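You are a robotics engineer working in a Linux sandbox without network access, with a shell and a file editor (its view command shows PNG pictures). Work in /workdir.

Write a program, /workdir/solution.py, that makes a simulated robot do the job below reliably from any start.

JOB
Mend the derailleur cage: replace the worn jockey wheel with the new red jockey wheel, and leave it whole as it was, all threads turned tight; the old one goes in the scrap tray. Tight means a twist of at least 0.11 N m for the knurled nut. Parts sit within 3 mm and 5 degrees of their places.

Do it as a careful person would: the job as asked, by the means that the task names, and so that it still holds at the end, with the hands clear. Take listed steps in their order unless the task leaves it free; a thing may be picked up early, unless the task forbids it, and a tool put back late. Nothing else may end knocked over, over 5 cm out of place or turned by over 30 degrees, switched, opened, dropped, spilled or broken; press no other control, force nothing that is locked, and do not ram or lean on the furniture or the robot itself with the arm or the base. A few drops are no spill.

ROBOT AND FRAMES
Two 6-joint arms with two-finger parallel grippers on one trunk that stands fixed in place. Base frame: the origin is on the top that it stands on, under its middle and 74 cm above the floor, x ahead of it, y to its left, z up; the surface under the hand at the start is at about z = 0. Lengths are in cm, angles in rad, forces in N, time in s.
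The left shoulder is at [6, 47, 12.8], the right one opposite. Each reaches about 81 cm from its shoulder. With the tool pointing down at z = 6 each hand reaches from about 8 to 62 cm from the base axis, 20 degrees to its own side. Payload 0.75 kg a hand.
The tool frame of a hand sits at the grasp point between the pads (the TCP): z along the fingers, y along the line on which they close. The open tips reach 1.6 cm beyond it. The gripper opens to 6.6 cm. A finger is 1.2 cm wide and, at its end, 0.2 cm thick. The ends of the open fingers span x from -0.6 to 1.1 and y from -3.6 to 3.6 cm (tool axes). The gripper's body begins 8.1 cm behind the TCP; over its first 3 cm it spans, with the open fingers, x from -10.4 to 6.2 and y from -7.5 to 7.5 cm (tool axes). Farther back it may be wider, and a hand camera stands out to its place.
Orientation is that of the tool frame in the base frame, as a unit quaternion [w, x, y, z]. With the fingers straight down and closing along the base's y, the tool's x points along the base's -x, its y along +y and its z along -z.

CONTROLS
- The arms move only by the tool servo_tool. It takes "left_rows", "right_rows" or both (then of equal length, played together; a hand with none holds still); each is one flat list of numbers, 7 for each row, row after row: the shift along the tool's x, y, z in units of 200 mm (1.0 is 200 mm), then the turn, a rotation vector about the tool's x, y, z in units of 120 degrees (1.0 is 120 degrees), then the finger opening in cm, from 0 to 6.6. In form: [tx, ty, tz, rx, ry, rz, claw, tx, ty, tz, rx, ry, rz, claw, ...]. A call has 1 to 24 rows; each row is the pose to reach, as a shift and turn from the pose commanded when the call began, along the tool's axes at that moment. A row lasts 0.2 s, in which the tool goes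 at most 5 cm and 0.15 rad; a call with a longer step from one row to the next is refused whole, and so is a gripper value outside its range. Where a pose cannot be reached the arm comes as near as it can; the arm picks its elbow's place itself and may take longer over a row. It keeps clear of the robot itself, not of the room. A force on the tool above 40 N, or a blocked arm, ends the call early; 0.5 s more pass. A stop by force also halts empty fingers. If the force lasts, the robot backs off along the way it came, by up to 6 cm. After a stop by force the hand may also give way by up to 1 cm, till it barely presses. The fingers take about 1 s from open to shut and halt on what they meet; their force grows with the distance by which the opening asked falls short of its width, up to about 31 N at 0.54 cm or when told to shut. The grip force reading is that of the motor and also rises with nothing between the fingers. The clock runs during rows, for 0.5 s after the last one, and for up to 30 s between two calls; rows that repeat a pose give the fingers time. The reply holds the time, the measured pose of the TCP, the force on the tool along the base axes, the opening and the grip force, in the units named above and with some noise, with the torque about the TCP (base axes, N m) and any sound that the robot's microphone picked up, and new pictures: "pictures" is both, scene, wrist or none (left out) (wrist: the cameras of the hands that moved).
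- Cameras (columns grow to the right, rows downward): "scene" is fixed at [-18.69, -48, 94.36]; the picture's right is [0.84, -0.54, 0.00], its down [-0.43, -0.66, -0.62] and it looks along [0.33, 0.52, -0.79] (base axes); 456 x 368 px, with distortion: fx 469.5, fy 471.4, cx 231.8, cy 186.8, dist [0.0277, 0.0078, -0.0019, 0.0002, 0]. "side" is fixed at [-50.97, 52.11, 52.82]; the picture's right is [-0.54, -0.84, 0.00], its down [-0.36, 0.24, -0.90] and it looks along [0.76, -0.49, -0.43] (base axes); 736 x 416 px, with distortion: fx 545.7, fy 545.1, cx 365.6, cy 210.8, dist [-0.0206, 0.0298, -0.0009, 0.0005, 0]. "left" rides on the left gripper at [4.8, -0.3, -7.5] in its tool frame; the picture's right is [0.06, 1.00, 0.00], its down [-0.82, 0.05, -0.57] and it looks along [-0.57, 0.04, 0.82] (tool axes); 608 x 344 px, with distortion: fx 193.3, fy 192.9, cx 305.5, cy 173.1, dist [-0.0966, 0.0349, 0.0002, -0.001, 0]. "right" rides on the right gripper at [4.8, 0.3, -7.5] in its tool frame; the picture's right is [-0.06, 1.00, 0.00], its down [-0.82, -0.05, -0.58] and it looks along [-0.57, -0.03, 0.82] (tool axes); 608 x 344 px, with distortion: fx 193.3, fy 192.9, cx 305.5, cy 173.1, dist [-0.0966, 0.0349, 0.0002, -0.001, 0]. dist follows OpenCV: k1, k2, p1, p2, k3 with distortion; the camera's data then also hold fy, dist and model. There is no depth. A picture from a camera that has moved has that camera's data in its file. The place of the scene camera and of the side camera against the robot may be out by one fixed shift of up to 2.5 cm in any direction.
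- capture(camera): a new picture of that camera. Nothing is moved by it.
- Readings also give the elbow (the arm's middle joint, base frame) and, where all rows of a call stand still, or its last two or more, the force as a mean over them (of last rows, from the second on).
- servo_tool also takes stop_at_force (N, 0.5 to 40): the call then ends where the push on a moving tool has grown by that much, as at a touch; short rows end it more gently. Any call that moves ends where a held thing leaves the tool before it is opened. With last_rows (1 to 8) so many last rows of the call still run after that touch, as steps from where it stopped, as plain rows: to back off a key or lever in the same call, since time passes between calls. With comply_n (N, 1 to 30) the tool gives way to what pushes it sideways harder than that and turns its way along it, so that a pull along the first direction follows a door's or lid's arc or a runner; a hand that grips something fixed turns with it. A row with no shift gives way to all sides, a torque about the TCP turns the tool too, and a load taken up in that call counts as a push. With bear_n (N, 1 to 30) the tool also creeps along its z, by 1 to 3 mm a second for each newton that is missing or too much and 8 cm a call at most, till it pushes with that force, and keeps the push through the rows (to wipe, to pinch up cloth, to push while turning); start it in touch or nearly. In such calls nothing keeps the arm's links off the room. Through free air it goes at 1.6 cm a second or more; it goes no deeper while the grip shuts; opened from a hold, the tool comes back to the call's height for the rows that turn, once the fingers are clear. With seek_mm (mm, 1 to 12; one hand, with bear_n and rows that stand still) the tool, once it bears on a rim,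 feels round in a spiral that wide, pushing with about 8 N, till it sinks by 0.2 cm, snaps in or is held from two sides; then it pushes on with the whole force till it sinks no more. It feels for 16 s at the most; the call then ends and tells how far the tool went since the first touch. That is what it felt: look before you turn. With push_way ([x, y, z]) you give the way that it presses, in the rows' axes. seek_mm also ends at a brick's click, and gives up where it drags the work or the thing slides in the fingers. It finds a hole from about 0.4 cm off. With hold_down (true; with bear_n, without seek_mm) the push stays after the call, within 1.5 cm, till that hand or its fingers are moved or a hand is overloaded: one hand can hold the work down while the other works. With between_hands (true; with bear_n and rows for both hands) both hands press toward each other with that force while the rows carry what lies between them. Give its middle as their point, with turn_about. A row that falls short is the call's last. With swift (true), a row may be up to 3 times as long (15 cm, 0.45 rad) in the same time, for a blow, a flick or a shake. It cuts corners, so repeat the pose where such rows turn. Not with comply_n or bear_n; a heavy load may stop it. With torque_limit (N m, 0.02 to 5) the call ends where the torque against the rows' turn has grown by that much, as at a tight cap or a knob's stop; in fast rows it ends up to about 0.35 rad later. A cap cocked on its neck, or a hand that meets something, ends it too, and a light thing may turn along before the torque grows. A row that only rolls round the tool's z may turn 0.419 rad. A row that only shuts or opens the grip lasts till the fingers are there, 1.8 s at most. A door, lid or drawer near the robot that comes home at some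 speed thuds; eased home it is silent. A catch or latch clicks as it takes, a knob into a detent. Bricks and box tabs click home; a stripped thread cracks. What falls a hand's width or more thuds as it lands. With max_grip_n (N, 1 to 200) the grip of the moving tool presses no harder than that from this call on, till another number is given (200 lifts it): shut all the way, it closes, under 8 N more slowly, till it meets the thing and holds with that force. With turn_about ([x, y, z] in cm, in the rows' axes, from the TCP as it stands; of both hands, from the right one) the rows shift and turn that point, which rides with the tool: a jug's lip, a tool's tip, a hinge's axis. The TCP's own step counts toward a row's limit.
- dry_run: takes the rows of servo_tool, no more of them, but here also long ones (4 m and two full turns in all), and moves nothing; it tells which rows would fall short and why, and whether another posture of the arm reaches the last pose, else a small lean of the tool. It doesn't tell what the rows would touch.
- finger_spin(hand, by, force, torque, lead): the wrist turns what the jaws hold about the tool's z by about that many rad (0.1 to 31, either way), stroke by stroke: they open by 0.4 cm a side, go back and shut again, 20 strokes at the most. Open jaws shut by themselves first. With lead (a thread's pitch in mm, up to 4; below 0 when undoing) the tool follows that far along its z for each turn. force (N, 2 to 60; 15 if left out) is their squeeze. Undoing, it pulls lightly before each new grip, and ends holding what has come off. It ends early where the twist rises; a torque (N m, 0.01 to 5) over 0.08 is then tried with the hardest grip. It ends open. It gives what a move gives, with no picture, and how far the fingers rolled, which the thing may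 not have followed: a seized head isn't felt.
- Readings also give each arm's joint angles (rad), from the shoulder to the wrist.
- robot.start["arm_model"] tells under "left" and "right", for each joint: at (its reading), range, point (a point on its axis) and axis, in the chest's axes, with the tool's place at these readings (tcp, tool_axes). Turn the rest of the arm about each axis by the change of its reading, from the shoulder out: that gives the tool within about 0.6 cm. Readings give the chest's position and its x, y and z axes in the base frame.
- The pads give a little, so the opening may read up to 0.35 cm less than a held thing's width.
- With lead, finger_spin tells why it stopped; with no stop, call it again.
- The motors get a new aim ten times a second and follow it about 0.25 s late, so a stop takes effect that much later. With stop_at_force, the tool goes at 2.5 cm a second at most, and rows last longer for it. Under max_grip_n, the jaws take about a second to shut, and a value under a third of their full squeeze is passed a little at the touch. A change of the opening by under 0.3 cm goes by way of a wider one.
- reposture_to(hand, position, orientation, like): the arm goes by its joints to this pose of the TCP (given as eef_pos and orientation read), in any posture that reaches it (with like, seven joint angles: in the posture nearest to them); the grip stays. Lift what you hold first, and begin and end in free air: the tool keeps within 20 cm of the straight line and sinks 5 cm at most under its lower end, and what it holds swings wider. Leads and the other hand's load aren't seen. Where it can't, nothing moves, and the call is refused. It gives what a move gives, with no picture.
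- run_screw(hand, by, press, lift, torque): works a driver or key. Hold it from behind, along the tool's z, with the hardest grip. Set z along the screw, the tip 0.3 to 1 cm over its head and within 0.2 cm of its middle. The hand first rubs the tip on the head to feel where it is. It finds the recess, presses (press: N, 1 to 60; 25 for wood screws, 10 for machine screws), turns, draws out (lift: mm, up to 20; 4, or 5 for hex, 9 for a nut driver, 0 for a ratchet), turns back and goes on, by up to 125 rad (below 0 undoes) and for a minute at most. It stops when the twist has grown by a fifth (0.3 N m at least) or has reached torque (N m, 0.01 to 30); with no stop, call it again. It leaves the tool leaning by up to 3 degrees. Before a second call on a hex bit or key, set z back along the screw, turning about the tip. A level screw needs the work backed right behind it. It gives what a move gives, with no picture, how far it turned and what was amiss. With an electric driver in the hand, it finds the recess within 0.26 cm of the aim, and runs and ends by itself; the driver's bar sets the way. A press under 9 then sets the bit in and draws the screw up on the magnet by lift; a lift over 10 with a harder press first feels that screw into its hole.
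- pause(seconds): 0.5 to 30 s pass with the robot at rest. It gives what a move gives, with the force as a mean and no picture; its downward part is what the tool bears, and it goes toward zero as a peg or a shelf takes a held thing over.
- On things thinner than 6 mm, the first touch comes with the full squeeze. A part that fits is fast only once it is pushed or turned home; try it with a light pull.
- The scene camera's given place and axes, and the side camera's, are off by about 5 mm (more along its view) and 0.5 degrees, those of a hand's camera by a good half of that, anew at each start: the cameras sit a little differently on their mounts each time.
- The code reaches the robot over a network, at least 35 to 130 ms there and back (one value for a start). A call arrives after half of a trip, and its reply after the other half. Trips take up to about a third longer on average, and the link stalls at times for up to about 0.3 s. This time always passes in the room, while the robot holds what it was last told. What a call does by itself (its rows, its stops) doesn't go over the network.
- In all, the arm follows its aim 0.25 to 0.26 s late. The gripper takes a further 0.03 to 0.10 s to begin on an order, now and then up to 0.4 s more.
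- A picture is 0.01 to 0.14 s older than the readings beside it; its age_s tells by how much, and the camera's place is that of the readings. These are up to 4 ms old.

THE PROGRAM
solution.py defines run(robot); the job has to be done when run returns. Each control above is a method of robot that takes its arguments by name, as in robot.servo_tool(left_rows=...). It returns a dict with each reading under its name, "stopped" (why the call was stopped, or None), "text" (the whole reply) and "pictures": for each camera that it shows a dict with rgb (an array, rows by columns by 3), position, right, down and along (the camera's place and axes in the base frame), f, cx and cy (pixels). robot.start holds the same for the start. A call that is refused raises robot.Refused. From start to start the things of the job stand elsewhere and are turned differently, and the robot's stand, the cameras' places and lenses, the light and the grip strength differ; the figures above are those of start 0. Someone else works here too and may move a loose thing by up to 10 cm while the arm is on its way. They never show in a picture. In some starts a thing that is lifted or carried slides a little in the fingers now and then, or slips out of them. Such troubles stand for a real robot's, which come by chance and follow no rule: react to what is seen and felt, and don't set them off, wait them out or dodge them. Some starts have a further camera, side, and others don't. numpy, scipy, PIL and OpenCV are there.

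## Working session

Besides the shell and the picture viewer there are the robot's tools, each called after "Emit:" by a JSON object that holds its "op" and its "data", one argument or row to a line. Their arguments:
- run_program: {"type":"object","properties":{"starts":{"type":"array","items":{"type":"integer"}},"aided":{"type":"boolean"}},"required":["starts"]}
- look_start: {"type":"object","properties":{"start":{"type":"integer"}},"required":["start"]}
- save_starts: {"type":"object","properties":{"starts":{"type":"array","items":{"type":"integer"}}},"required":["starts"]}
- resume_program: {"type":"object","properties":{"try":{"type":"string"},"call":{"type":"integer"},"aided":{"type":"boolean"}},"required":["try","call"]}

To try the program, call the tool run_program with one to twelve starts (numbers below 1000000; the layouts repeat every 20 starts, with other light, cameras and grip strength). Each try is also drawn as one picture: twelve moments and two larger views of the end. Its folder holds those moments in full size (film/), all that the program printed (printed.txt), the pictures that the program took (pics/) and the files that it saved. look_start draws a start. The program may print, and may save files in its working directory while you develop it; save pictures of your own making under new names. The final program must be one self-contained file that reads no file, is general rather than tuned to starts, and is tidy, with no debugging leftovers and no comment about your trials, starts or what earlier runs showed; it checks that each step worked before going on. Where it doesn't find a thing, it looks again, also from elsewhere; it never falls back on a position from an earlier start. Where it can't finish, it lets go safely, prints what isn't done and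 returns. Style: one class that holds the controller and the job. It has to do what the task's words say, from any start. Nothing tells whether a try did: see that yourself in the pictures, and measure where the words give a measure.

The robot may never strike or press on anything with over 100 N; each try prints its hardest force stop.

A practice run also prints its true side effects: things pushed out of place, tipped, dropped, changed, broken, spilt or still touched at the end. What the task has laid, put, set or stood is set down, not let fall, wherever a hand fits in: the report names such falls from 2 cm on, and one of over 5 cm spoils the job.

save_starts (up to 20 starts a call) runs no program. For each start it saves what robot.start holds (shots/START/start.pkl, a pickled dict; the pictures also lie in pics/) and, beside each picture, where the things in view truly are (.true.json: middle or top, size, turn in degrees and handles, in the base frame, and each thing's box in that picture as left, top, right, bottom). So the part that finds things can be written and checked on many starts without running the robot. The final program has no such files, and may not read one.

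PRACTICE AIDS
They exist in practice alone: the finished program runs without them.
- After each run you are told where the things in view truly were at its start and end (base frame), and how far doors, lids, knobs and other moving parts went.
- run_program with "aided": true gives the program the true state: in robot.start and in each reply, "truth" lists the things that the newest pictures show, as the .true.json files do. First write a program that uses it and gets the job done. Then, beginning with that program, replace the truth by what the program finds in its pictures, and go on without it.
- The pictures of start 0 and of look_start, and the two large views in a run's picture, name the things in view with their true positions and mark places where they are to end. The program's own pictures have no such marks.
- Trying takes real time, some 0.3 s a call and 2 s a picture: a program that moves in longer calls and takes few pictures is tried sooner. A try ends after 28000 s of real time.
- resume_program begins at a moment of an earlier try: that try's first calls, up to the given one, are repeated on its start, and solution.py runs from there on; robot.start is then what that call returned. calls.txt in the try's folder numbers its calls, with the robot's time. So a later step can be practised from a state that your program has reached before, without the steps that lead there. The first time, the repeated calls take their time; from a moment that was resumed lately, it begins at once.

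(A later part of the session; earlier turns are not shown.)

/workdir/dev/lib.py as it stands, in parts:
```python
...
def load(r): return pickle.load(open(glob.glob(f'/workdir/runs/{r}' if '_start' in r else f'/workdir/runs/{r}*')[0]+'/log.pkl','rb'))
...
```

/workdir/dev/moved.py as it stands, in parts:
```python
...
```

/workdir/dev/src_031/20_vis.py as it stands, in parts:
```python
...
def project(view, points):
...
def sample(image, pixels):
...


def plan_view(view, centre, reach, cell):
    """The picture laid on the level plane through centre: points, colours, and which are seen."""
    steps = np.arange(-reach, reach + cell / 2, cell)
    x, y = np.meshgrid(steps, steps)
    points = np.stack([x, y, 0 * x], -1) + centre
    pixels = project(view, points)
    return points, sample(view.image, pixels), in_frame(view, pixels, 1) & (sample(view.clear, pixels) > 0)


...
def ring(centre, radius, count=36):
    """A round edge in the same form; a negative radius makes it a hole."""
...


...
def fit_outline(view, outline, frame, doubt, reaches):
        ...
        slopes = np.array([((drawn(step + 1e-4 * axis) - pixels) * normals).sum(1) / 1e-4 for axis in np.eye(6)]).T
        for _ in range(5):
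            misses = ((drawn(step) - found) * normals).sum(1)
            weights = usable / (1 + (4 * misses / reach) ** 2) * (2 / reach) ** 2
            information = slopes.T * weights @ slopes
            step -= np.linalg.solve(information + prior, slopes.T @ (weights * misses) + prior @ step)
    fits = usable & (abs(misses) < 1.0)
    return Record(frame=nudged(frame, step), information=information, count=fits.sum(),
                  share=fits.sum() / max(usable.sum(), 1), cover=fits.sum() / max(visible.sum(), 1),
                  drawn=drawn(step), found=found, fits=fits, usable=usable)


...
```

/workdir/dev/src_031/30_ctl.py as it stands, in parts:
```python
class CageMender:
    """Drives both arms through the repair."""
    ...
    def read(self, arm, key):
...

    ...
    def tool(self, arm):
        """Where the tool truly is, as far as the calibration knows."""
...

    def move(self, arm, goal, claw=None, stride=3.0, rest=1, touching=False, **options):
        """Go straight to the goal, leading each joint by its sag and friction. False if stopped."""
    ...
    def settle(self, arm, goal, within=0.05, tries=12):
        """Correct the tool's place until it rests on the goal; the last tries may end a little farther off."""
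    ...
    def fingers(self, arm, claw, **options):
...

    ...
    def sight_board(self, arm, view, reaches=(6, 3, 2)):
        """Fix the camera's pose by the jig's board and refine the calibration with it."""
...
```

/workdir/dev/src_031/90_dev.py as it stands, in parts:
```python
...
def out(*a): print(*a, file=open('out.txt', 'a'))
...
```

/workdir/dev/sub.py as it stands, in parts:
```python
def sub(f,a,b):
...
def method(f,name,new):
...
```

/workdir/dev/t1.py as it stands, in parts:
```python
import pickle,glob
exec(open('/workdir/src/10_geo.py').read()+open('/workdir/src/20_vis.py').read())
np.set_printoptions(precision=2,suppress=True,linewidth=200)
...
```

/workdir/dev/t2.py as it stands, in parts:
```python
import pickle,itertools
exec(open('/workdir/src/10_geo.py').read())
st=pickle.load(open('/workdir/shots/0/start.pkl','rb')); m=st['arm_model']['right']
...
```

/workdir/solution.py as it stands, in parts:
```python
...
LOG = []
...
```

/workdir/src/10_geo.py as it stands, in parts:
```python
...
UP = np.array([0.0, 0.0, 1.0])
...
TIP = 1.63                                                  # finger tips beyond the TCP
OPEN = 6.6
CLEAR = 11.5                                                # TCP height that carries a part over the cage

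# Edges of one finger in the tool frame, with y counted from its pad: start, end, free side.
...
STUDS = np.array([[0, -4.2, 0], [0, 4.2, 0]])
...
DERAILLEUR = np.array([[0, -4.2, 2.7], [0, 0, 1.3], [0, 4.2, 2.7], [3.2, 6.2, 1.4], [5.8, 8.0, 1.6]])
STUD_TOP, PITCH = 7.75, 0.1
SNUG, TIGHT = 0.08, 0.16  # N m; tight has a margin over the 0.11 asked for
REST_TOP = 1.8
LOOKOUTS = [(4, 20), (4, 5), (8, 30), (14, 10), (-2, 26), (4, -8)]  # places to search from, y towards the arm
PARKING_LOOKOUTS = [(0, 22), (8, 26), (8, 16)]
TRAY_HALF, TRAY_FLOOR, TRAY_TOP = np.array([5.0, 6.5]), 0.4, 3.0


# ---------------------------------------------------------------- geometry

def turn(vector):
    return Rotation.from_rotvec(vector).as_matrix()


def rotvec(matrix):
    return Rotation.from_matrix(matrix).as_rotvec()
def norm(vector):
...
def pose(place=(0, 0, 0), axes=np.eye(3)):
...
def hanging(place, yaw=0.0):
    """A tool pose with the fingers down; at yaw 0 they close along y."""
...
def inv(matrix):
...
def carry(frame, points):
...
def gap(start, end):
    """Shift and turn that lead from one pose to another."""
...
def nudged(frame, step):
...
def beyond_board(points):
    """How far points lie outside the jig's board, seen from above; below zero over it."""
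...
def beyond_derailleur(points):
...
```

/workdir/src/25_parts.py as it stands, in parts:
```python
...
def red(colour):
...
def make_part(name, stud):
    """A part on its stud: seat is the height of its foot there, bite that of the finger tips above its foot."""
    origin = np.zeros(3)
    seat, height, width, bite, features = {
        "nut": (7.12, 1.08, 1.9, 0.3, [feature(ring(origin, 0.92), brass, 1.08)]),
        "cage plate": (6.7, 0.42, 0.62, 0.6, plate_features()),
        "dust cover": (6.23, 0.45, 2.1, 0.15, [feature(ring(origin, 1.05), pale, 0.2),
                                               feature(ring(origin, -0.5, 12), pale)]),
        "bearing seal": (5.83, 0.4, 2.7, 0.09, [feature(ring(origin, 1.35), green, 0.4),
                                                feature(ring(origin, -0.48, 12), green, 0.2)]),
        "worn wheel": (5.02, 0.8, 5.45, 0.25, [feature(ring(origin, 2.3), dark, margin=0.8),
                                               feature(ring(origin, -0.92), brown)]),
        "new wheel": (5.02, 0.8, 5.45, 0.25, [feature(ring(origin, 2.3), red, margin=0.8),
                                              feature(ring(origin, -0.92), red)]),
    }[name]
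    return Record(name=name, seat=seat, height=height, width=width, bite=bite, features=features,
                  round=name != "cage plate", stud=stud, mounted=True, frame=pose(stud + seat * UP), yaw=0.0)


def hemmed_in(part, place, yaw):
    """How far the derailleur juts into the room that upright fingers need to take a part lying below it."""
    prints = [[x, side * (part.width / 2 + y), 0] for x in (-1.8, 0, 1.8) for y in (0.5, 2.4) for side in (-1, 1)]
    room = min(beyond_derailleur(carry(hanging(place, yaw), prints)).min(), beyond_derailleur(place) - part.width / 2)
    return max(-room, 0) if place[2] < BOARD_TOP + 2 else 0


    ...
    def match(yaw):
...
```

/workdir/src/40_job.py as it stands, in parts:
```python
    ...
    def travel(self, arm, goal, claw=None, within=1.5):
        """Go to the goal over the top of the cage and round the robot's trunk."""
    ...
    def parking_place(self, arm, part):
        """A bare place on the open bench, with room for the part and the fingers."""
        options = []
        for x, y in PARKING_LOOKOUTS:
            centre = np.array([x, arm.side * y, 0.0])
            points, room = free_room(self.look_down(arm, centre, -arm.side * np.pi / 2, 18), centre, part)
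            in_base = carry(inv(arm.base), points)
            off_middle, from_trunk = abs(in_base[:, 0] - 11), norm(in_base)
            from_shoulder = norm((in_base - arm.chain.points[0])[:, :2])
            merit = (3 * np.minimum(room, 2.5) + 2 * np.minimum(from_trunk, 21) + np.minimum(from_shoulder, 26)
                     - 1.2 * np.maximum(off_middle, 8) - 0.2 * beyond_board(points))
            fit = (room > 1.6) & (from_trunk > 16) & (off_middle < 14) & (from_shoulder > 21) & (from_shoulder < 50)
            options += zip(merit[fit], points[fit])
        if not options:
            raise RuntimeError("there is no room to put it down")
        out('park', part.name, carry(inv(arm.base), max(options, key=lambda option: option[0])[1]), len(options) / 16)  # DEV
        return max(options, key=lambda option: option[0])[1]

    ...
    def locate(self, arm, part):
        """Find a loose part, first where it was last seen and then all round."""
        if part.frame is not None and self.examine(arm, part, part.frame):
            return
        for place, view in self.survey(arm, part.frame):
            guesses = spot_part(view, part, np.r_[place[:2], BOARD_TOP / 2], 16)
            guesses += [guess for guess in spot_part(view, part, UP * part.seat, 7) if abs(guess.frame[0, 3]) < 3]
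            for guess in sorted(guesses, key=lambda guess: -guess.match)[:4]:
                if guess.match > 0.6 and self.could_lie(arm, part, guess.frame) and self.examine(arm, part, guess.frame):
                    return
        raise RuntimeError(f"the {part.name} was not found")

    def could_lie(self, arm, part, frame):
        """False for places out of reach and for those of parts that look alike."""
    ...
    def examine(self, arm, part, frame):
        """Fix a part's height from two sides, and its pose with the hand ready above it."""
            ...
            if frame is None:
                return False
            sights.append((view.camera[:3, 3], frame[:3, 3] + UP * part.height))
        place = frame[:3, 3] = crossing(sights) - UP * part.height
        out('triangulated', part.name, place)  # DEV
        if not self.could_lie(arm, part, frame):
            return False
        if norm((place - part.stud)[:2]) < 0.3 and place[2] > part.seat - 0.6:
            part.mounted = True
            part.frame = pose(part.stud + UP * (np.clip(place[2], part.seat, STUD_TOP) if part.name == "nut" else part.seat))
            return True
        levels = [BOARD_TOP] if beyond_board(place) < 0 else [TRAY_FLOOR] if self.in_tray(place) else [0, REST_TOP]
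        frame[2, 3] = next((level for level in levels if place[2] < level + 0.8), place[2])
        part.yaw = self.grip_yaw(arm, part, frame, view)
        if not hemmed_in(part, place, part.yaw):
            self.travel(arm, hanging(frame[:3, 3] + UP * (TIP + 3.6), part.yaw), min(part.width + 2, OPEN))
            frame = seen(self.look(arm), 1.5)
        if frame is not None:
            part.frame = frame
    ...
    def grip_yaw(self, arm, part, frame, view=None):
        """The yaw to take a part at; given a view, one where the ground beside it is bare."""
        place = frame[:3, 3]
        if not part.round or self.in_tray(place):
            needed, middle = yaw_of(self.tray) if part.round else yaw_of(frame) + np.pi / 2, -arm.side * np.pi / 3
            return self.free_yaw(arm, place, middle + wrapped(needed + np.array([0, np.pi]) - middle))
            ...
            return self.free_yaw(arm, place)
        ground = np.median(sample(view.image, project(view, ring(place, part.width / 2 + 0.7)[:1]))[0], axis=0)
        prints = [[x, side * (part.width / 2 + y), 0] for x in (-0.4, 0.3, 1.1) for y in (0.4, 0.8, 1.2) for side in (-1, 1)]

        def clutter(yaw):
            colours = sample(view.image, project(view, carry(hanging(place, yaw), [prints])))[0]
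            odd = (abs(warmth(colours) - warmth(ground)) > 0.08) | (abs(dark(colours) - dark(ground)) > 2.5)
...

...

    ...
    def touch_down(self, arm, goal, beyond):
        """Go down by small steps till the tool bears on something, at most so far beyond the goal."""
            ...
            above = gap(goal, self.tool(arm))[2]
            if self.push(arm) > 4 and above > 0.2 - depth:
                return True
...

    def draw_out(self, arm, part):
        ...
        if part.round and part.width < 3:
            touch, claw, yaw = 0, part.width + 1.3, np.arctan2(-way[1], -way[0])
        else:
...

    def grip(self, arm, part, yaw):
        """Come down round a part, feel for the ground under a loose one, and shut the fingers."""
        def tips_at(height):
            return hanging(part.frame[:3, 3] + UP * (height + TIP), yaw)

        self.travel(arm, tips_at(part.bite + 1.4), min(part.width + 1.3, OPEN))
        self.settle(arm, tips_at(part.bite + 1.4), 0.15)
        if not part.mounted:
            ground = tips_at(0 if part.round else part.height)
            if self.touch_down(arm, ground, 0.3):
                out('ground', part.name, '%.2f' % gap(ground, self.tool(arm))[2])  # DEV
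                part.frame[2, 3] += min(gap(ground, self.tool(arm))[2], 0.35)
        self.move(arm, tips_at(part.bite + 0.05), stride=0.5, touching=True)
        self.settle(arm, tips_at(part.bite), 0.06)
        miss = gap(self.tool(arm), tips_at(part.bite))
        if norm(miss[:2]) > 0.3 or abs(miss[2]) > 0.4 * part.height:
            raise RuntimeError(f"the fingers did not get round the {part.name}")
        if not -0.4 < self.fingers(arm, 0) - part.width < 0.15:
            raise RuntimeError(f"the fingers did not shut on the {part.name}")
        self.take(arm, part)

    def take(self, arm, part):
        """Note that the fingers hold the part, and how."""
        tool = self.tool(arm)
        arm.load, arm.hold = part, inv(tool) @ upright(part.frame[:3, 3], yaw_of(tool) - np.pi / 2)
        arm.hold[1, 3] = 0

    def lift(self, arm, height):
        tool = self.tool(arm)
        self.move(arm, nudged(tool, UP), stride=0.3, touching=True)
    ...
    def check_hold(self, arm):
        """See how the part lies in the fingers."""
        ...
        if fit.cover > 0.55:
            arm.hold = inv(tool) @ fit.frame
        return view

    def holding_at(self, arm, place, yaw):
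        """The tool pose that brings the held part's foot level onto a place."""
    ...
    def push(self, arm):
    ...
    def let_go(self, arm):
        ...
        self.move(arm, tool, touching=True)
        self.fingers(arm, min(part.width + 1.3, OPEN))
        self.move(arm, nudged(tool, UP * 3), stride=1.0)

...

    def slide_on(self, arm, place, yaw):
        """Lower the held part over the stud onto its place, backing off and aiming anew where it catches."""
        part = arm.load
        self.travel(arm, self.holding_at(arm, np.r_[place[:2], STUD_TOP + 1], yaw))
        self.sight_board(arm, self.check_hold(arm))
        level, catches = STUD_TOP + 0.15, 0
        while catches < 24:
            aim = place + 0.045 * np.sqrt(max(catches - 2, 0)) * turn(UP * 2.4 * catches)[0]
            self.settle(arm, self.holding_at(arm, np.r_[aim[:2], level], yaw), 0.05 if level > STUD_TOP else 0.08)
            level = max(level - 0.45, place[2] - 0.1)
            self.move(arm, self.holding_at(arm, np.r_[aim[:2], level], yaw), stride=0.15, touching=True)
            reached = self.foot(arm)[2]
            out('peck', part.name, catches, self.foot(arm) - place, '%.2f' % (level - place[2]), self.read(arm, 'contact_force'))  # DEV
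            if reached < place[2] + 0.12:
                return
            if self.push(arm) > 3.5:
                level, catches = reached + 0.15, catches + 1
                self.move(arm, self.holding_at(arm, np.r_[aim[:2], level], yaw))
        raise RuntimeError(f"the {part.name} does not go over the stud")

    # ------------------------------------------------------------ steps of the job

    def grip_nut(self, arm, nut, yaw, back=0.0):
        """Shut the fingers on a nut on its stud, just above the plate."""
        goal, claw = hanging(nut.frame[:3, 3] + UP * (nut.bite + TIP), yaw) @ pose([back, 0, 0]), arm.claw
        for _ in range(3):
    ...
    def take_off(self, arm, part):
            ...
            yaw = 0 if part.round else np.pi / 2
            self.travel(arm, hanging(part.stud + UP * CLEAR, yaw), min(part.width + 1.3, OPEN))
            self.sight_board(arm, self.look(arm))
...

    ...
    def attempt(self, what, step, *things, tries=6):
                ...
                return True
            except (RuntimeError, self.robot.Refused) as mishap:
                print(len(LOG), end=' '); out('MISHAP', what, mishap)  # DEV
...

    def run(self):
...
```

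```bash
cd /workdir && grep -E "scrap/set_down|carry_to_tray|^tray|lies worn" runs/052_start3009/out.txt | cut -c1-190; cat > dev/final.py <<'E'
import sys,os; exec(open('/workdir/dev/lib.py').read())
for d in sorted(sum([glob.glob(f'/workdir/runs/{r}_start*') for r in sys.argv[1:]],[])):
    if not os.path.exists(d+'/log.pkl'): continue
    L=load(os.path.basename(d)); o=np.mean([t['centre'] for t in L[0]['truth'] if 'nut' in t['name']],0)*[1,1,0]; last={}
    for e in L:
        if e.get('pictures'):
            for t in e.get('truth') or []:
                if 'centre' in t and norm((t['centre']-o)[:2])<5 and 'worn' not in t['name']: last[t['name'].split()[-1]+'-+'[int(t['centre'][1]-o[1]>1)]]=(*np.round(t['centre']-o,1).tolist(),t['tilt'])
    print(os.path.basename(d),' '.join(f'{k}{v[2]}/{v[3]}' for k,v in sorted(last.items())))
E
python3 dev/final.py 052
```

```text
tray True (array([ 0.25, 28.25,  0.4 ]), np.float64(180.0))
592 attempt/scrap/carry_to_tray/travel/move l 804.8 [ 0.06 -4.08 11.39] tilt [-0.2  0.4] yaw -0 F [ 0.3  1.1 -2.9] Mz 0.01 w 5.31 g 21.4 
593 attempt/scrap/carry_to_tray/travel/move l 807.0 [ 0.18 16.6  11.97] tilt [ 0.2 -0.5] yaw 0 F [ 1.1 -1.7 -0.2] Mz 0.02 w 5.31 g 21.2 
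594 attempt/scrap/carry_to_tray/travel/move l 810.5 [ 0.34 16.74  6.1 ] tilt [-0.2 -0.2] yaw -0 F [-1.1 -1.3  2.1] Mz 0.03 w 5.31 g 20.9 {'stop_at_force': 18}
595 attempt/scrap/carry_to_tray/move l 813.2 [ 0.53 28.08  5.95] tilt [ 0.3 -0. ] yaw 0 F [-0.1 -2.7 -0.5] Mz 0.05 w 5.31 g 21.0 
596 PIC attempt/scrap/carry_to_tray/look
tray low True (array([ 0.37, 28.37,  0.4 ]), np.float64(-0.0))
597 attempt/scrap/set_down/travel/move l 814.7 [ 0.37 28.27  6.24] tilt [-0.1  0.2] yaw 0 F [-0.6 -0.4 -1.7] Mz 0.03 w 5.31 g 21.0 {'stop_at_force': 18}
598 attempt/scrap/set_down/move l 817.3 [ 0.41 28.36  2.7 ] tilt [-0.2  0.9] yaw -0 F [0.1 0.4 1.2] Mz 0.01 w 5.31 g 21.0 {'stop_at_force': 14}
599 attempt/scrap/set_down/touch_down/move l 818.3 [ 0.38 28.3   2.44] tilt [-0.  0.] yaw -0 F [ 1.1 -0.7  1.5] Mz -0.07 w 5.31 g 21.3 
600 attempt/scrap/set_down/touch_down/move l 819.4 [ 0.38 28.28  2.34] tilt [-0.   0.4] yaw -0 F [-1.4  4.2 11.3] Mz 0.02 w 5.31 g 21.2 
601 attempt/scrap/set_down/touch_down/move l 820.4 [ 0.43 28.16  2.27] tilt [-0.   0.1] yaw -0 F [-1.8  4.9 18.3] Mz -0.06 w 5.31 g 20.9 
602 attempt/scrap/set_down/let_go/move l 821.5 [ 0.44 28.15  2.27] tilt [-0.   0.1] yaw -0 F [-1.7  2.8 14.7] Mz 0.02 w 5.31 g 21.1 
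603 attempt/scrap/set_down/let_go/fingers l 823.5 [ 0.42 28.13  2.28] tilt [-0.  0.] yaw -0 F [-0.1  0.4  2.2] Mz 0.02 w 6.57 g 0.1 
604 attempt/scrap/set_down/let_go/move l 825.0 [ 0.45 28.23  5.23] tilt [0.1 0.2] yaw -0 F [-0.3 -0.2 -2.1] Mz 0.02 w 6.6 g 0.0 
lies worn wheel [(0.99, array([ 0.13, -0.64,  0.  ]))]
052_start2100 cover+6.4/0 cover-6.4/0 nut+7.6/0 nut-7.6/0 plate-7.3/0 seal+6.0/0 seal-6.0/0 wheel+5.4/0 wheel-5.4/0
052_start2201 cover+6.4/0 cover-6.4/0 nut+7.6/0 nut-7.6/0 plate-7.3/0 seal+6.0/0 seal-6.0/0 wheel+5.4/0 wheel-5.4/0
052_start2302 cover+6.4/0 cover-6.4/0 nut+7.6/0 nut-7.6/0 plate-7.3/0 seal+6.0/0 seal-6.0/0 wheel+5.4/0 wheel-5.4/0
052_start2807 cover+6.4/0 cover-6.4/0 nut+7.6/0 nut-7.6/0 plate-7.3/0 seal+6.0/0 seal-6.0/0 wheel+5.4/0 wheel-5.4/0
052_start3009 cover+6.4/0 cover-6.4/0 nut+7.6/0 nut-7.6/0 plate-7.3/0 seal+6.0/0 seal-6.0/0 wheel+5.4/0 wheel-5.4/0
052_start3110 cover+6.4/0 cover-6.4/0 nut+7.6/0 nut-7.6/0 plate-7.3/0 seal+6.0/0 seal-6.0/0 wheel+5.4/0 wheel-5.4/0
052_start3211 cover+6.4/0 cover-6.4/0 nut+7.6/0 nut-7.6/0 plate-7.3/0 seal+6.0/0 seal-6.0/0 wheel+5.4/0 wheel-5.4/0
052_start3312 cover+6.4/0 cover-6.4/0 nut+7.7/0 nut-7.7/0 plate-7.3/0 seal+6.0/0 seal-6.0/0 wheel+5.4/0 wheel-5.4/0
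052_start3413 cover+6.4/0 cover-6.4/0 nut+7.6/0 nut-7.6/0 plate-7.3/0 seal+6.0/0 seal-6.0/0 wheel+5.4/0 wheel-5.4/0
052_start3716 cover+6.4/0 cover-6.4/0 nut+7.6/0 nut-7.6/0 plate-7.3/0 seal+6.0/0 seal-6.0/0 wheel+5.4/0 wheel-5.4/0
```

```bash
cd /workdir && for d in 052_start2100 046_start524; do echo $d; grep -E "^(peck|hold) bearing" runs/$d/out.txt | cut -c14-150; done
```

```text
052_start2100
seal [ 0.04 -0.02  0.   -0.    0.   -0.  ] 35 0.97 0.97 ('true', array([-0.03, -0.02,  0.03]), 0)
seal [ 0.11 -0.04 -0.   -0.    0.    0.  ] 24 0.63 0.63 ('true', array([ 0.01, -0.02,  0.12]), 0)
seal [-0.    0.03  0.   -0.    0.    0.  ] 31 0.82 0.82 ('true', array([-0.1 ,  0.02,  0.08]), 0)
seal 0 [0.05 0.14 1.84] 1.62 [0.4 1.2 1.2]
seal 0 [ 0.03 -0.18  1.02] 1.17 [-0.3 -0.9  1. ]
seal 0 [ 0.08 -0.05  0.98] 0.72 [-0.6 -0.6  3.1]
seal 0 [0.11 0.08 0.88] 0.27 [-0.3 -7.1 19.8]
seal 1 [-0.04  0.    0.58] 0.58 [-0.3  0.5  2. ]
seal 1 [-0.09  0.01  0.21] 0.13 [-1.5  0.3  4.5]
seal 2 [-0.07 -0.05  0.23] -0.09 [-1.  -0.6  4.8]
seal 3 [-0.04  0.    0.24] -0.07 [-4.7 -0.7  6.3]
seal 4 [-0.05  0.02  0.21] -0.06 [-3.8 -4.6  6. ]
seal 5 [-0.04  0.02  0.31] -0.09 [-8.4 -7.9  3. ]
seal 5 [-0.04  0.02  0.27] -0.10 [-9.7 -7.4  3.5]
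seal 5 [-0.06  0.01  0.22] -0.10 [-9.  -7.4  4. ]
seal 6 [-0.05  0.01  0.27] -0.08 [-9.4 -4.6  1.7]
seal 6 [-0.06  0.01  0.18] -0.10 [-10.5  -5.8   8.8]
seal 7 [-0.05 -0.01  0.22] -0.10 [-10.2 -12.2   1.4]
seal 7 [-0.05 -0.    0.22] -0.10 [-10.5 -10.3   1.1]
seal 7 [-0.05 -0.    0.2 ] -0.10 [-9.7 -8.9  2.2]
seal 7 [-0.05 -0.01  0.18] -0.10 [-9.4 -8.2  2.5]
seal 7 [-0.05 -0.01  0.18] -0.10 [-10.1  -8.    1.9]
seal 7 [-0.05 -0.01  0.17] -0.10 [-8.8 -8.1  2.3]
seal 7 [-0.04 -0.01  0.18] -0.10 [-9.5 -7.9  2.2]
seal 7 [-0.04 -0.01  0.18] -0.10 [-8.7 -7.5  2.3]
seal 7 [-0.04 -0.01  0.18] -0.10 [-10.2  -8.    2.6]
seal 7 [-0.05 -0.    0.18] -0.10 [-9.6 -7.5  2.8]
seal 7 [-0.04 -0.01  0.18] -0.10 [-9.8 -7.9  3.3]
seal 7 [-0.04 -0.01  0.18] -0.10 [-9.5 -7.5  3.3]
seal 7 [-0.04 -0.01  0.18] -0.10 [-8.3 -7.4  4.1]
seal 8 [-0.05  0.    0.2 ] -0.10 [-9.4 -5.9  5. ]
seal 9 [-0.05 -0.01  0.34] -0.10 [-9.2 -5.4  3.6]
seal 10 [-0.03  0.01  0.47] 0.04 [-10.2  -8.7   2.2]
seal 10 [-0.03  0.01  0.45] -0.10 [ -9.7 -10.1   5.2]
seal 11 [-0.03 -0.    0.46] 0.15 [-10.3  -6.9   3.5]
seal 11 [-0.03  0.01  0.42] -0.10 [-9.5 -7.1  6.1]
seal 12 [-0.02  0.02  0.63] 0.12 [ -8.1 -10.    3. ]
seal 12 [-0.05  0.01  0.46] -0.10 [ -9.7 -10.9   4.7]
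seal 13 [-0.03  0.02  0.53] 0.16 [-9.3 -9.6  7.9]
seal 14 [-0.04 -0.06  0.42] 0.23 [-4.8  3.8  3.8]
seal 15 [-0.03  0.02  0.38] 0.12 [ -7.8 -11.8   7.9]
seal 16 [-0.05  0.02  0.34] 0.08 [-9.1 -7.3  5.9]
seal 17 [-0.04  0.03  0.47] 0.04 [-6.3 -6.   4.4]
seal 18 [-0.03  0.01  0.68] 0.17 [ -9.6 -18.3   5.1]
seal 19 [-0.04  0.01  0.69] 0.38 [-8.1 -8.2  1.1]
seal 19 [0.01 0.03 0.61] -0.07 [ -8.7 -13.    8.2]
seal 20 [-0.    0.01  0.7 ] 0.31 [ -8.2 -16.4   3.7]
seal 21 [-0.01  0.02  0.71] 0.40 [ -7.8 -10.4   4.3]
seal 22 [-0.11 -0.05  0.55] 0.41 [2.3 2.2 1.1]
seal 22 [-0.08 -0.05  0.15] -0.04 [5.7 7.6 1.3]
seal 22 [-0.12 -0.05  0.02] -0.10 [6.2 8.7 7.5]
046_start524
seal [ 0.01 -0.01  0.    0.    0.   -0.  ] 30 0.83 0.83 ('true', array([-0.08, -0.01,  0.02]), 0)
seal [ 0.03 -0.02 -0.   -0.    0.   -0.  ] 34 0.89 0.89 ('true', array([-0.1 , -0.01,  0.12]), 0)
seal [ 0.04  0.   -0.   -0.    0.   -0.  ] 32 0.84 0.84 ('true', array([0.01, 0.  , 0.01]), 0)
seal 0 [-0.03  0.09  1.66] 1.62 [1.2 0.7 0.7]
seal 0 [-0.04 -0.01  1.03] 1.17 [ 0.3 -0.2  1.2]
seal 0 [-0.    0.07  0.9 ] 0.72 [-0.4  1.   5.2]
seal 1 [0.03 0.14 0.92] 0.60 [-0.4 -0.6  4.3]
seal 2 [0.02 0.17 0.92] 0.62 [0.7 0.4 2.1]
seal 2 [0.03 0.18 0.87] 0.17 [-0.3 -0.9 17.4]
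seal 3 [ 0.1 -0.   0.9] 0.57 [-0.8 -2.6 10.2]
seal 4 [-0.05  0.17  0.88] 0.60 [-1.1 -1.6  7.4]
seal 5 [0.03 0.08 0.87] 0.58 [-0.4 -1.4  9. ]
seal 6 [ 0.11 -0.08  0.9 ] 0.57 [ 0.  -1.5  5.2]
seal 7 [-0.05  0.13  0.87] 0.60 [ 0.8 -1.9  7.1]
seal 8 [ 0.14 -0.1   0.89] 0.57 [0.  0.7 6.7]
seal 9 [-0.27  0.03  0.92] 0.59 [-0.7  0.  10.3]
seal 10 [0.07 0.13 0.89] 0.62 [ 0.3 -2.1  4.8]
seal 11 [ 0.09 -0.07  0.89] 0.59 [0.4 0.4 6.1]
seal 12 [-0.12  0.18  0.88] 0.59 [0.3 0.5 9.5]
seal 13 [0.09 0.12 0.89] 0.58 [-1.1  1.5  6.9]
seal 14 [ 0.03 -0.18  0.95] 0.59 [-0.2 -1.   7.5]
seal 15 [-0.04  0.19  0.95] 0.65 [-0.3 -0.1  6.9]
seal 16 [ 0.14 -0.05  0.94] 0.65 [-0.6 -2.4  7.9]
seal 17 [-0.08  0.03  0.61] 0.64 [1.  1.1 1.6]
seal 17 [-0.1  -0.05  0.21] 0.19 [ 0.8 -0.3  0.9]
seal 17 [-0.11 -0.    0.07] -0.10 [1.6 0.2 9. ]
```

```bash
cd /workdir && cat > dev/bias.py <<'E'
import sys,glob,re,os,numpy as np,collections
np.set_printoptions(precision=2,suppress=True,linewidth=200)
D=collections.defaultdict(list); Z=collections.defaultdict(list)
for d in sorted(sum([glob.glob(f'/workdir/runs/{r}_start*/out.txt') for r in sys.argv[1:]],[])):
    last={}
    for l in open(d):
        m=re.match(r'peck (\w+ \w+) (\d+) \[(.*?)\] (\S+) \[(.*?)\]',l)
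        if m:
            p=np.array(m[3].split(),float); F=np.array(m[5].split(),float); last[m[1]]=np.r_[p,int(m[2])]
            if F[2]>3.5: Z[m[1]].append(round(p[2],1))
    for k,v in last.items(): D[k].append(v)
for k,v in D.items():
    v=np.array(v); print(k,len(v),'mean',v.mean(0),'sd',v.std(0)); print('  x',v[:,0]); print('  y',v[:,1]); print('  catch z',sorted((float(a),b) for a,b in collections.Counter(Z[k]).items()))
E
python3 dev/bias.py 031 046 052
```

```text
new wheel 25 mean [-0.03 -0.01  0.01  1.92] sd [0.03 0.03 0.07 2.97]
  x [-0.05  0.02 -0.02 -0.04 -0.01 -0.05 -0.06 -0.03 -0.   -0.04 -0.01 -0.01 -0.02  0.   -0.03 -0.01 -0.04 -0.04 -0.08 -0.07  0.02  0.04 -0.09 -0.04 -0.03]
  y [-0.01 -0.02 -0.01 -0.04  0.02 -0.07 -0.05  0.01 -0.    0.02 -0.01 -0.02  0.01 -0.04 -0.02  0.01 -0.01  0.04 -0.01 -0.08 -0.07 -0.01 -0.    0.01 -0.02]
  catch z [(-0.2, 1), (-0.1, 2), (-0.0, 9), (0.1, 3), (0.5, 1), (1.4, 1), (1.6, 7), (1.7, 36), (1.8, 3)]
bearing seal 25 mean [-0.06 -0.01  0.05  3.64] sd [0.03 0.03 0.04 5.34]
  x [-0.06 -0.02 -0.04 -0.11 -0.05 -0.06 -0.02 -0.03 -0.08 -0.01 -0.04 -0.11 -0.09 -0.08  0.01 -0.12 -0.02 -0.07 -0.06 -0.03 -0.1  -0.08 -0.02 -0.1  -0.05]
  y [-0.01  0.   -0.01  0.01 -0.03 -0.05 -0.09 -0.01  0.03 -0.01  0.02 -0.   -0.    0.02  0.03 -0.05  0.03 -0.01 -0.02 -0.03 -0.02  0.01  0.    0.01 -0.02]
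  catch z [(-0.1, 1), (0.0, 10), (0.1, 11), (0.2, 8), (0.3, 2), (0.4, 4), (0.5, 3), (0.6, 1), (0.7, 3), (0.8, 2), (0.9, 43), (1.0, 23)]
dust cover 25 mean [-0.03  0.01  0.06  1.52] sd [0.03 0.03 0.03 1.92]
  x [-0.04  0.03 -0.02 -0.06 -0.01 -0.03 -0.   -0.07 -0.01  0.03 -0.02  0.02 -0.03 -0.01 -0.04 -0.   -0.04 -0.05 -0.01 -0.07 -0.01 -0.03 -0.05 -0.09 -0.08]
  y [-0.04 -0.01  0.02  0.03 -0.01  0.02 -0.04  0.01  0.    0.01  0.01 -0.02 -0.    0.04 -0.03  0.04  0.01  0.08  0.02 -0.06  0.02  0.01  0.05  0.02  0.06]
  catch z [(0.0, 11), (0.1, 7), (0.5, 25), (0.6, 13)]
cage plate 25 mean [0.01 0.03 0.05 0.04] sd [0.03 0.04 0.03 0.2 ]
  x [ 0.01  0.04  0.   -0.01  0.06  0.02  0.03  0.01  0.01 -0.03  0.02 -0.01 -0.    0.04 -0.04  0.04 -0.01  0.04 -0.04  0.   -0.01 -0.02  0.05 -0.04  0.02]
  y [ 0.07  0.02  0.06  0.01  0.02  0.04  0.11  0.04  0.01 -0.04 -0.03 -0.06  0.04  0.03  0.01  0.05  0.04  0.09  0.02  0.06 -0.02  0.04  0.08  0.11  0.07]
  catch z [(0.0, 13), (0.1, 8), (1.2, 1)]
```

```bash
cd /workdir && python3 - <<'E'
exec(open('dev/sub.py').read())
method('40_job.py','slide_on','''
    def slide_on(self, arm, place, yaw):
        """Lower the held part over the stud onto its place, backing off and aiming anew where it catches."""
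        def above(point, height):
            return self.holding_at(arm, np.r_[point[:2], height], yaw)

        self.travel(arm, above(place, STUD_TOP + 1))
        self.sight_board(arm, self.check_hold(arm))
        level, catches = STUD_TOP + 0.15, 0
        for _ in range(32):
            aim = place + 0.045 * np.sqrt(max(catches - 2, 0)) * turn(UP * 2.4 * catches)[0]
            self.settle(arm, above(aim, level), 0.05 if level > STUD_TOP else 0.08)
            level = max(level - 0.45, place[2] - 0.1)
            self.move(arm, above(aim, level), stride=0.15, touching=True)
            foot = self.foot(arm)
            out('peck', arm.load.name, catches, foot - place, '%.2f' % (level - place[2]), self.read(arm, 'contact_force'))  # DEV
            if foot[2] < max(place[2] + 0.2, STUD_SHOULDER - 0.3):
                self.move(arm, above(foot, place[2]), stride=0.15, touching=True)
                out('seated', self.foot(arm) - place, self.read(arm, 'contact_force'))  # DEV
                return
            if self.push(arm) > 3.5:
                level, catches = foot[2] + 0.15, catches + 1
                self.move(arm, above(aim, level))
        raise RuntimeError(f"the {arm.load.name} does not go over the stud")
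''')
method('40_job.py','grip','''
    def grip(self, arm, part, yaw):
        """Come down round a part, feel for the ground under a loose one, and shut the fingers."""
        def tips_at(height):
            return hanging(part.frame[:3, 3] + UP * (height + TIP), yaw)

        self.travel(arm, tips_at(part.bite + 1.4), part.claw)
        self.settle(arm, tips_at(part.bite + 1.4), 0.15)
        if not part.mounted:
            ground = tips_at(0 if part.round else part.height)
            if self.touch_down(arm, ground, 0.3):
                out('ground', part.name, '%.2f' % gap(ground, self.tool(arm))[2])  # DEV
                part.frame[2, 3] += min(gap(ground, self.tool(arm))[2], 0.35)
        for bite in part.bite + np.array([0.0, 0.06, 0.12]):
            self.move(arm, tips_at(bite + 0.07), stride=0.5, rest=2, touching=True)
            self.settle(arm, tips_at(bite), 0.06)
            miss = gap(self.tool(arm), tips_at(bite))
            if norm(miss[:2]) > 0.3 or abs(miss[2]) > 0.4 * part.height:
                raise RuntimeError(f"the fingers did not get round the {part.name}")
            excess = self.fingers(arm, 0) - part.width
            if -0.4 < excess < 0.1:
                self.take(arm, part)
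                return
            out('regrip', part.name, excess)  # DEV
            self.fingers(arm, part.claw)
            if excess < 0:
                break
        raise RuntimeError(f"the fingers did not shut on the {part.name}")
''')
sub('40_job.py','self.fingers(arm, min(part.width + 1.3, OPEN))','self.fingers(arm, part.claw)')
sub('40_job.py','yaw), min(part.width + 1.3, OPEN))','yaw), part.claw)')
sub('40_job.py','0, part.width + 1.3, np.arctan2','0, part.claw, np.arctan2')
sub('40_job.py','if self.push(arm) > 4 and above > 0.2 - depth:','if self.push(arm) > (4 if above > 0.2 - depth else 9):')
sub('40_job.py','            arm.hold = inv(tool) @ fit.frame\n','            arm.hold = nudged(inv(tool) @ fit.frame, [-HOLD_BIAS * part.round, 0, 0])\n')
sub('40_job.py','except (RuntimeError, self.robot.Refused)','except (RuntimeError, np.linalg.LinAlgError, self.robot.Refused)')
sub('10_geo.py','STUD_TOP, PITCH = 7.75, 0.1','STUD_SHOULDER, STUD_TOP, PITCH = 6.7, 7.75, 0.1')
sub('10_geo.py','OPEN = 6.6\n','OPEN = 6.6\nHOLD_BIAS = 0.04                                            # a held ring is seen this much too near the camera\n')
sub('25_parts.py','''    return Record(name=name, seat=seat, height=height, width=width, bite=bite, features=features,
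                  round=name != "cage plate", stud=stud, mounted=True, frame=pose(stud + seat * UP), yaw=0.0)''',
'''    return Record(name=name, seat=seat, height=height, width=width, bite=bite, features=features,
                  claw=min(width + 1.3, OPEN), round=name != "cage plate",
                  stud=stud, mounted=True, frame=pose(stud + seat * UP), yaw=0.0)''')
E
./mk.sh; cat src/[1-8]*.py | grep -v '# DEV$' | awk 'length>120{print length": "$0}'
```

```text
UNUSED resumed
125:         for x, y, z, yaw, claw in ((0, 2, 12, 0, 4.5), (0, -4, 12, 0.3, OPEN), (1, 4, 12, -0.8, 3.0), (2, 9, 12, -1.5, OPEN),
121:                 if guess.match > 0.6 and self.could_lie(arm, part, guess.frame) and self.examine(arm, part, guess.frame):
125:             part.frame = pose(part.stud + UP * (np.clip(place[2], part.seat, STUD_TOP) if part.name == "nut" else part.seat))
125:         prints = [[x, side * (part.width / 2 + y), 0] for x in (-0.4, 0.3, 1.1) for y in (0.4, 0.8, 1.2) for side in (-1, 1)]
126:             shares = [(red(sample(view.image, project(view, ring(stud + 5.8 * UP, 1.9)[:1]))) > 0.5).mean() for stud in STUDS]
```

```bash
cd /workdir && for d in runs/0{46,52}_start*; do [ -f $d/out.txt ] && echo -n "$(grep -c '^nut at' $d/out.txt) "; done; echo; cat runs/0{46,52}_start*/out.txt | grep "take_off/grip/fingers" | grep -o " w [0-9.]*" | awk '{printf "%.2f\n", int($2*20+.5)/20}' | sort -n | uniq -c | awk '{printf "%s:%s ", $2,$1}'; echo; cat runs/0{46,52}_start*/out.txt | grep -E "^snug" | awk '{printf "%.2f ", $3}'; echo;  cat runs/0{46,52}_start*/out.txt | grep -E "^ground" | awk '{print $(NF-1), $NF}' | sort | awk '{a[$1]=a[$1]" "$2} END{for(k in a) print k, a[k]}'; python3 dev/moved.py 052 2>&1 | head -30
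```

```text
2 2 2 2 2 2 2 2 2 2 2 2 2 2 2 2 2 2 
0.45:6 0.50:31 1.75:24 1.80:12 1.95:25 2.00:11 2.50:1 2.55:31 2.60:6 2.80:1 2.85:3 3.40:1 3.45:2 5.30:28 5.35:8 
0.02 0.02 0.02 0.04 0.03 0.02 0.02 0.03 0.02 0.02 0.03 0.02 0.02 0.03 0.04 0.04 0.02 0.02 0.02 0.03 0.02 0.02 0.03 0.02 0.02 0.01 0.03 0.02 0.03 0.02 0.04 0.04 0.02 0.02 0.02 0.03 
wheel  0.00 0.01 0.03 0.06 0.07 0.08 0.09 0.10
nut  -0.01 0.01 0.05 0.05 0.05 0.06 0.06 0.07 0.08 0.08 0.08 0.08 0.08 0.08 0.09 0.09 0.10 0.10 0.11 0.11 0.11 0.12 0.13 0.13 0.13 0.14 0.14 0.14 0.14 0.14 0.15 0.15 0.15 0.16 0.17 0.20
plate  -0.01 -0.02 -0.04 0.03 0.03 0.03 0.04 0.04 0.05 0.06 0.07 0.09 0.09 0.10 0.10 0.11 0.13 0.13 0.16
seal  0.02 0.04 0.05 0.07 0.07 0.07 0.08 0.09 0.10 0.11 0.12 0.12 0.12 0.12 0.13 0.13 0.13 0.14 0.14 0.23
cover  0.02 0.04 0.04 0.06 0.08 0.09 0.10 0.10 0.11 0.11 0.11 0.12 0.13 0.13 0.15 0.16 0.16 0.18
052_start2100 park [('nut', 17, -12, 476), ('nut', 18, -17, 387), ('plate', 20, -25, 97), ('cover', 14, -15, 176), ('seal', 22, -12, 163)]
      found [('wheel', 10, -23), ('wheel', 10, -23), ('seal', 22, -12), ('cover', 14, -15), ('plate', 20, -24), ('nut', 17, -12), ('nut', 18, -16)]
052_start2201 park [('nut', 17, -12, 418), ('nut', 5, -20, 349), ('plate', 23, -13, 105), ('cover', 19, -16, 174), ('seal', 21, -26, 175)]
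      found [('wheel', 15, -22), ('wheel', 15, -22), ('seal', 22, -26), ('cover', 20, -16), ('plate', 24, -13), ('nut', 18, -12), ('nut', 6, -21)]
052_start2302 park [('nut', 18, -12, 520), ('nut', 14, -15, 427), ('plate', 9, -19, 128), ('cover', 19, -16, 232), ('seal', 3, -21, 185), ('seal', 3, -21, 184), ('seal', 3, -21, 184)]
      found [('wheel', 17, -26), ('seal', 3, -21), ('wheel', 17, -26), ('seal', 3, -21), ('cover', 19, -17), ('plate', 9, -19), ('plate', 9, -19), ('nut', 18, -12), ('nut', 14, -16)]
052_start2807 park [('nut', 8, -19, 207), ('nut', 13, -17, 144), ('plate', 25, -18, 21), ('cover', 4, -21, 94), ('seal', 8, -24, 72)]
      found [('wheel', 16, -24), ('wheel', 16, -24), ('seal', 8, -24), ('cover', 3, -21), ('plate', 24, -18), ('nut', 8, -19), ('nut', 12, -17)]
052_start3009 park [('nut', 12, -17, 388), ('nut', 7, -20, 321), ('plate', 2, -22, 25), ('cover', 12, -22, 165), ('seal', 19, -26, 134)]
      found [('wheel', 20, -18), ('wheel', 20, -18), ('seal', 19, -26), ('cover', 12, -22), ('cover', 8, -27), ('plate', 2, -22), ('nut', 12, -17), ('nut', 8, -19)]
052_start3110 park [('nut', 17, -12, 429), ('nut', 14, -16, 345), ('plate', 7, -20, 90), ('cover', 20, -16, 165), ('seal', 2, -21, 118), ('seal', 2, -21, 118)]
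      found [('wheel', 16, -25), ('seal', 8, -11), ('wheel', 16, -25), ('seal', 2, -21), ('cover', 21, -16), ('plate', 7, -20), ('nut', 18, -12), ('nut', 14, -16)]
052_start3211 park [('nut', 18, -11, 566), ('nut', 15, -15, 482), ('plate', 3, -21, 167), ('cover', 19, -17, 303), ('seal', 20, -23, 237), ('seal', 20, -23, 237)]
      found [('wheel', 13, -25), ('wheel', 13, -25), ('seal', 21, -23), ('cover', 20, -18), ('plate', 4, -21), ('nut', 19, -12), ('nut', 16, -15)]
052_start3312 park [('nut', 18, -12, 435), ('nut', 15, -15, 352), ('plate', 10, -19, 101), ('cover', 4, -21, 144), ('seal', 13, -19, 89)]
      found [('wheel', 19, -24), ('wheel', 19, -24), ('seal', 13, -19), ('cover', 3, -21), ('plate', 9, -18), ('nut', 18, -12), ('nut', 14, -15)]
052_start3413 park [('nut', 13, -17, 517), ('nut', 18, -17, 440), ('plate', 19, -25, 152), ('cover', 8, -19, 177), ('seal', 14, -22, 147), ('seal', 14, -22, 148), ('seal', 14, -22, 148)]
      found [('wheel', 5, -27), ('wheel', 5, -27), ('seal', 15, -21), ('cover', 9, -19), ('plate', 20, -25), ('nut', 13, -17), ('nut', 18, -17)]
052_start3716 park [('nut', 18, -12, 319), ('nut', 4, -21, 289), ('plate', 23, -12, 45), ('cover', 20, -25, 169), ('seal', 22, 0, 113)]
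      found [('wheel', 15, -20), ('wheel', 15, -20), ('seal', 24, -1), ('cover', 21, -26), ('plate', 25, -12), ('nut', 19, -12), ('nut', 6, -21)]
```

```bash
cd /workdir && python3 - <<'E'
exec(open('dev/sub.py').read())
sub('40_job.py','- 0.2 * beyond_board(points))','- 0.2 * abs(arm.side * points[:, 1] - 17))')
sub('30_ctl.py','''        for x, y, z, yaw, claw in ((0, 2, 12, 0, 4.5), (0, -4, 12, 0.3, OPEN), (1, 4, 12, -0.8, 3.0), (2, 9, 12, -1.5, OPEN),
                                   (2, 3, 16, -1.5, 4.5), (0, 9, 12, -0.4, OPEN)):
''','''        for x, y, z, yaw, claw in CALIBRATION_POSES:
''')
sub('10_geo.py','''LOOKOUTS = [(4, 20), (4, 5), (8, 30), (14, 10), (-2, 26), (4, -8)]  # places to search from, y towards the arm
PARKING_LOOKOUTS = [(0, 22), (8, 26), (8, 16)]
TRAY_HALF, TRAY_FLOOR, TRAY_TOP = np.array([5.0, 6.5]), 0.4, 3.0
''','''TRAY_HALF, TRAY_FLOOR, TRAY_TOP = np.array([5.0, 6.5]), 0.4, 3.0

# Places to look from, as the left arm takes them; the right arm mirrors them.
LOOKOUTS = [(4, 20), (4, 5), (8, 30), (14, 10), (-2, 26), (4, -8)]
PARKING_LOOKOUTS = [(0, 22), (8, 26), (8, 16)]
CALIBRATION_POSES = [  # x, y, z, yaw, opening
    (0, 2, 12, 0, 4.5), (0, -4, 12, 0.3, OPEN), (1, 4, 12, -0.8, 3.0),
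    (2, 9, 12, -1.5, OPEN), (2, 3, 16, -1.5, 4.5), (0, 9, 12, -0.4, OPEN),
]
''')
sub('40_job.py','''            for guess in sorted(guesses, key=lambda guess: -guess.match)[:4]:
                if guess.match > 0.6 and self.could_lie(arm, part, guess.frame) and self.examine(arm, part, guess.frame):
                    return
''','''            guesses = [guess for guess in guesses if guess.match > 0.6 and self.could_lie(arm, part, guess.frame)]
            for guess in sorted(guesses, key=lambda guess: -guess.match)[:4]:
                if self.examine(arm, part, guess.frame):
                    return
''')
sub('40_job.py','''            part.mounted = True
            part.frame = pose(part.stud + UP * (np.clip(place[2], part.seat, STUD_TOP) if part.name == "nut" else part.seat))
''','''            height = np.clip(place[2], part.seat, STUD_TOP) if part.name == "nut" else part.seat
            part.frame, part.mounted = pose(part.stud + UP * height), True
''')
sub('40_job.py','''        prints = [[x, side * (part.width / 2 + y), 0] for x in (-0.4, 0.3, 1.1) for y in (0.4, 0.8, 1.2) for side in (-1, 1)]
''','''        prints = beside(part, (-0.4, 0.3, 1.1), (0.4, 0.8, 1.2))
''')
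sub('25_parts.py','''def hemmed_in(part, place, yaw):''','''def beside(part, alongs, outwards):
    """Points on both sides of a part between the fingers, in the tool's axes."""
    return [[x, side * (part.width / 2 + y), 0] for x in alongs for y in outwards for side in (-1, 1)]


def hemmed_in(part, place, yaw):''')
sub('25_parts.py','''    prints = [[x, side * (part.width / 2 + y), 0] for x in (-1.8, 0, 1.8) for y in (0.5, 2.4) for side in (-1, 1)]
    room = min(beyond_derailleur(carry(hanging(place, yaw), prints)).min(), beyond_derailleur(place) - part.width / 2)
''','''    fingers = carry(hanging(place, yaw), beside(part, (-1.8, 0, 1.8), (0.5, 2.4)))
    room = min(beyond_derailleur(fingers).min(), beyond_derailleur(place) - part.width / 2)
''')
sub('40_job.py','''            shares = [(red(sample(view.image, project(view, ring(stud + 5.8 * UP, 1.9)[:1]))) > 0.5).mean() for stud in STUDS]
''','''            shares = [np.mean(red(colours_at(view, ring(stud + 5.8 * UP, 1.9)[0])) > 0.5) for stud in STUDS]
''')
sub('40_job.py','''np.median(sample(view.image, project(view, ring(place, part.width / 2 + 0.7)[:1]))[0], axis=0)''','''np.median(colours_at(view, ring(place, part.width / 2 + 0.7)[0]), axis=0)''')
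sub('40_job.py','''sample(view.image, project(view, carry(hanging(place, yaw), [prints])))[0]''','''colours_at(view, carry(hanging(place, yaw), prints))''')
sub('20_vis.py','def plan_view(','''def colours_at(view, points):
    return sample(view.image, project(view, points)[None])[0]


def plan_view(''')
sub('20_vis.py','''cover=fits.sum() / max(visible.sum(), 1),
                  drawn=drawn(step), found=found, fits=fits, usable=usable)''','''cover=fits.sum() / max(visible.sum(), 1))''')
E
cat > mkfinal.sh <<'E'
#!/bin/bash
cd /workdir; (cat src/[1-8]*.py | grep -v '# DEV$'; printf '\n\ndef run(robot):\n    CageMender(robot).run()\n') > solution.py
python3 -m py_compile solution.py; awk 'length>120{print length": "$0}' solution.py; grep -nE "\bout\(|truth|LOG|DEV" solution.py; wc -l solution.py; python3 dev/names.py
E
chmod +x mkfinal.sh; ./mkfinal.sh; cp solution.py dev/final_a.py; ./mk.sh
```

```text
1242 solution.py
UNUSED resumed
```

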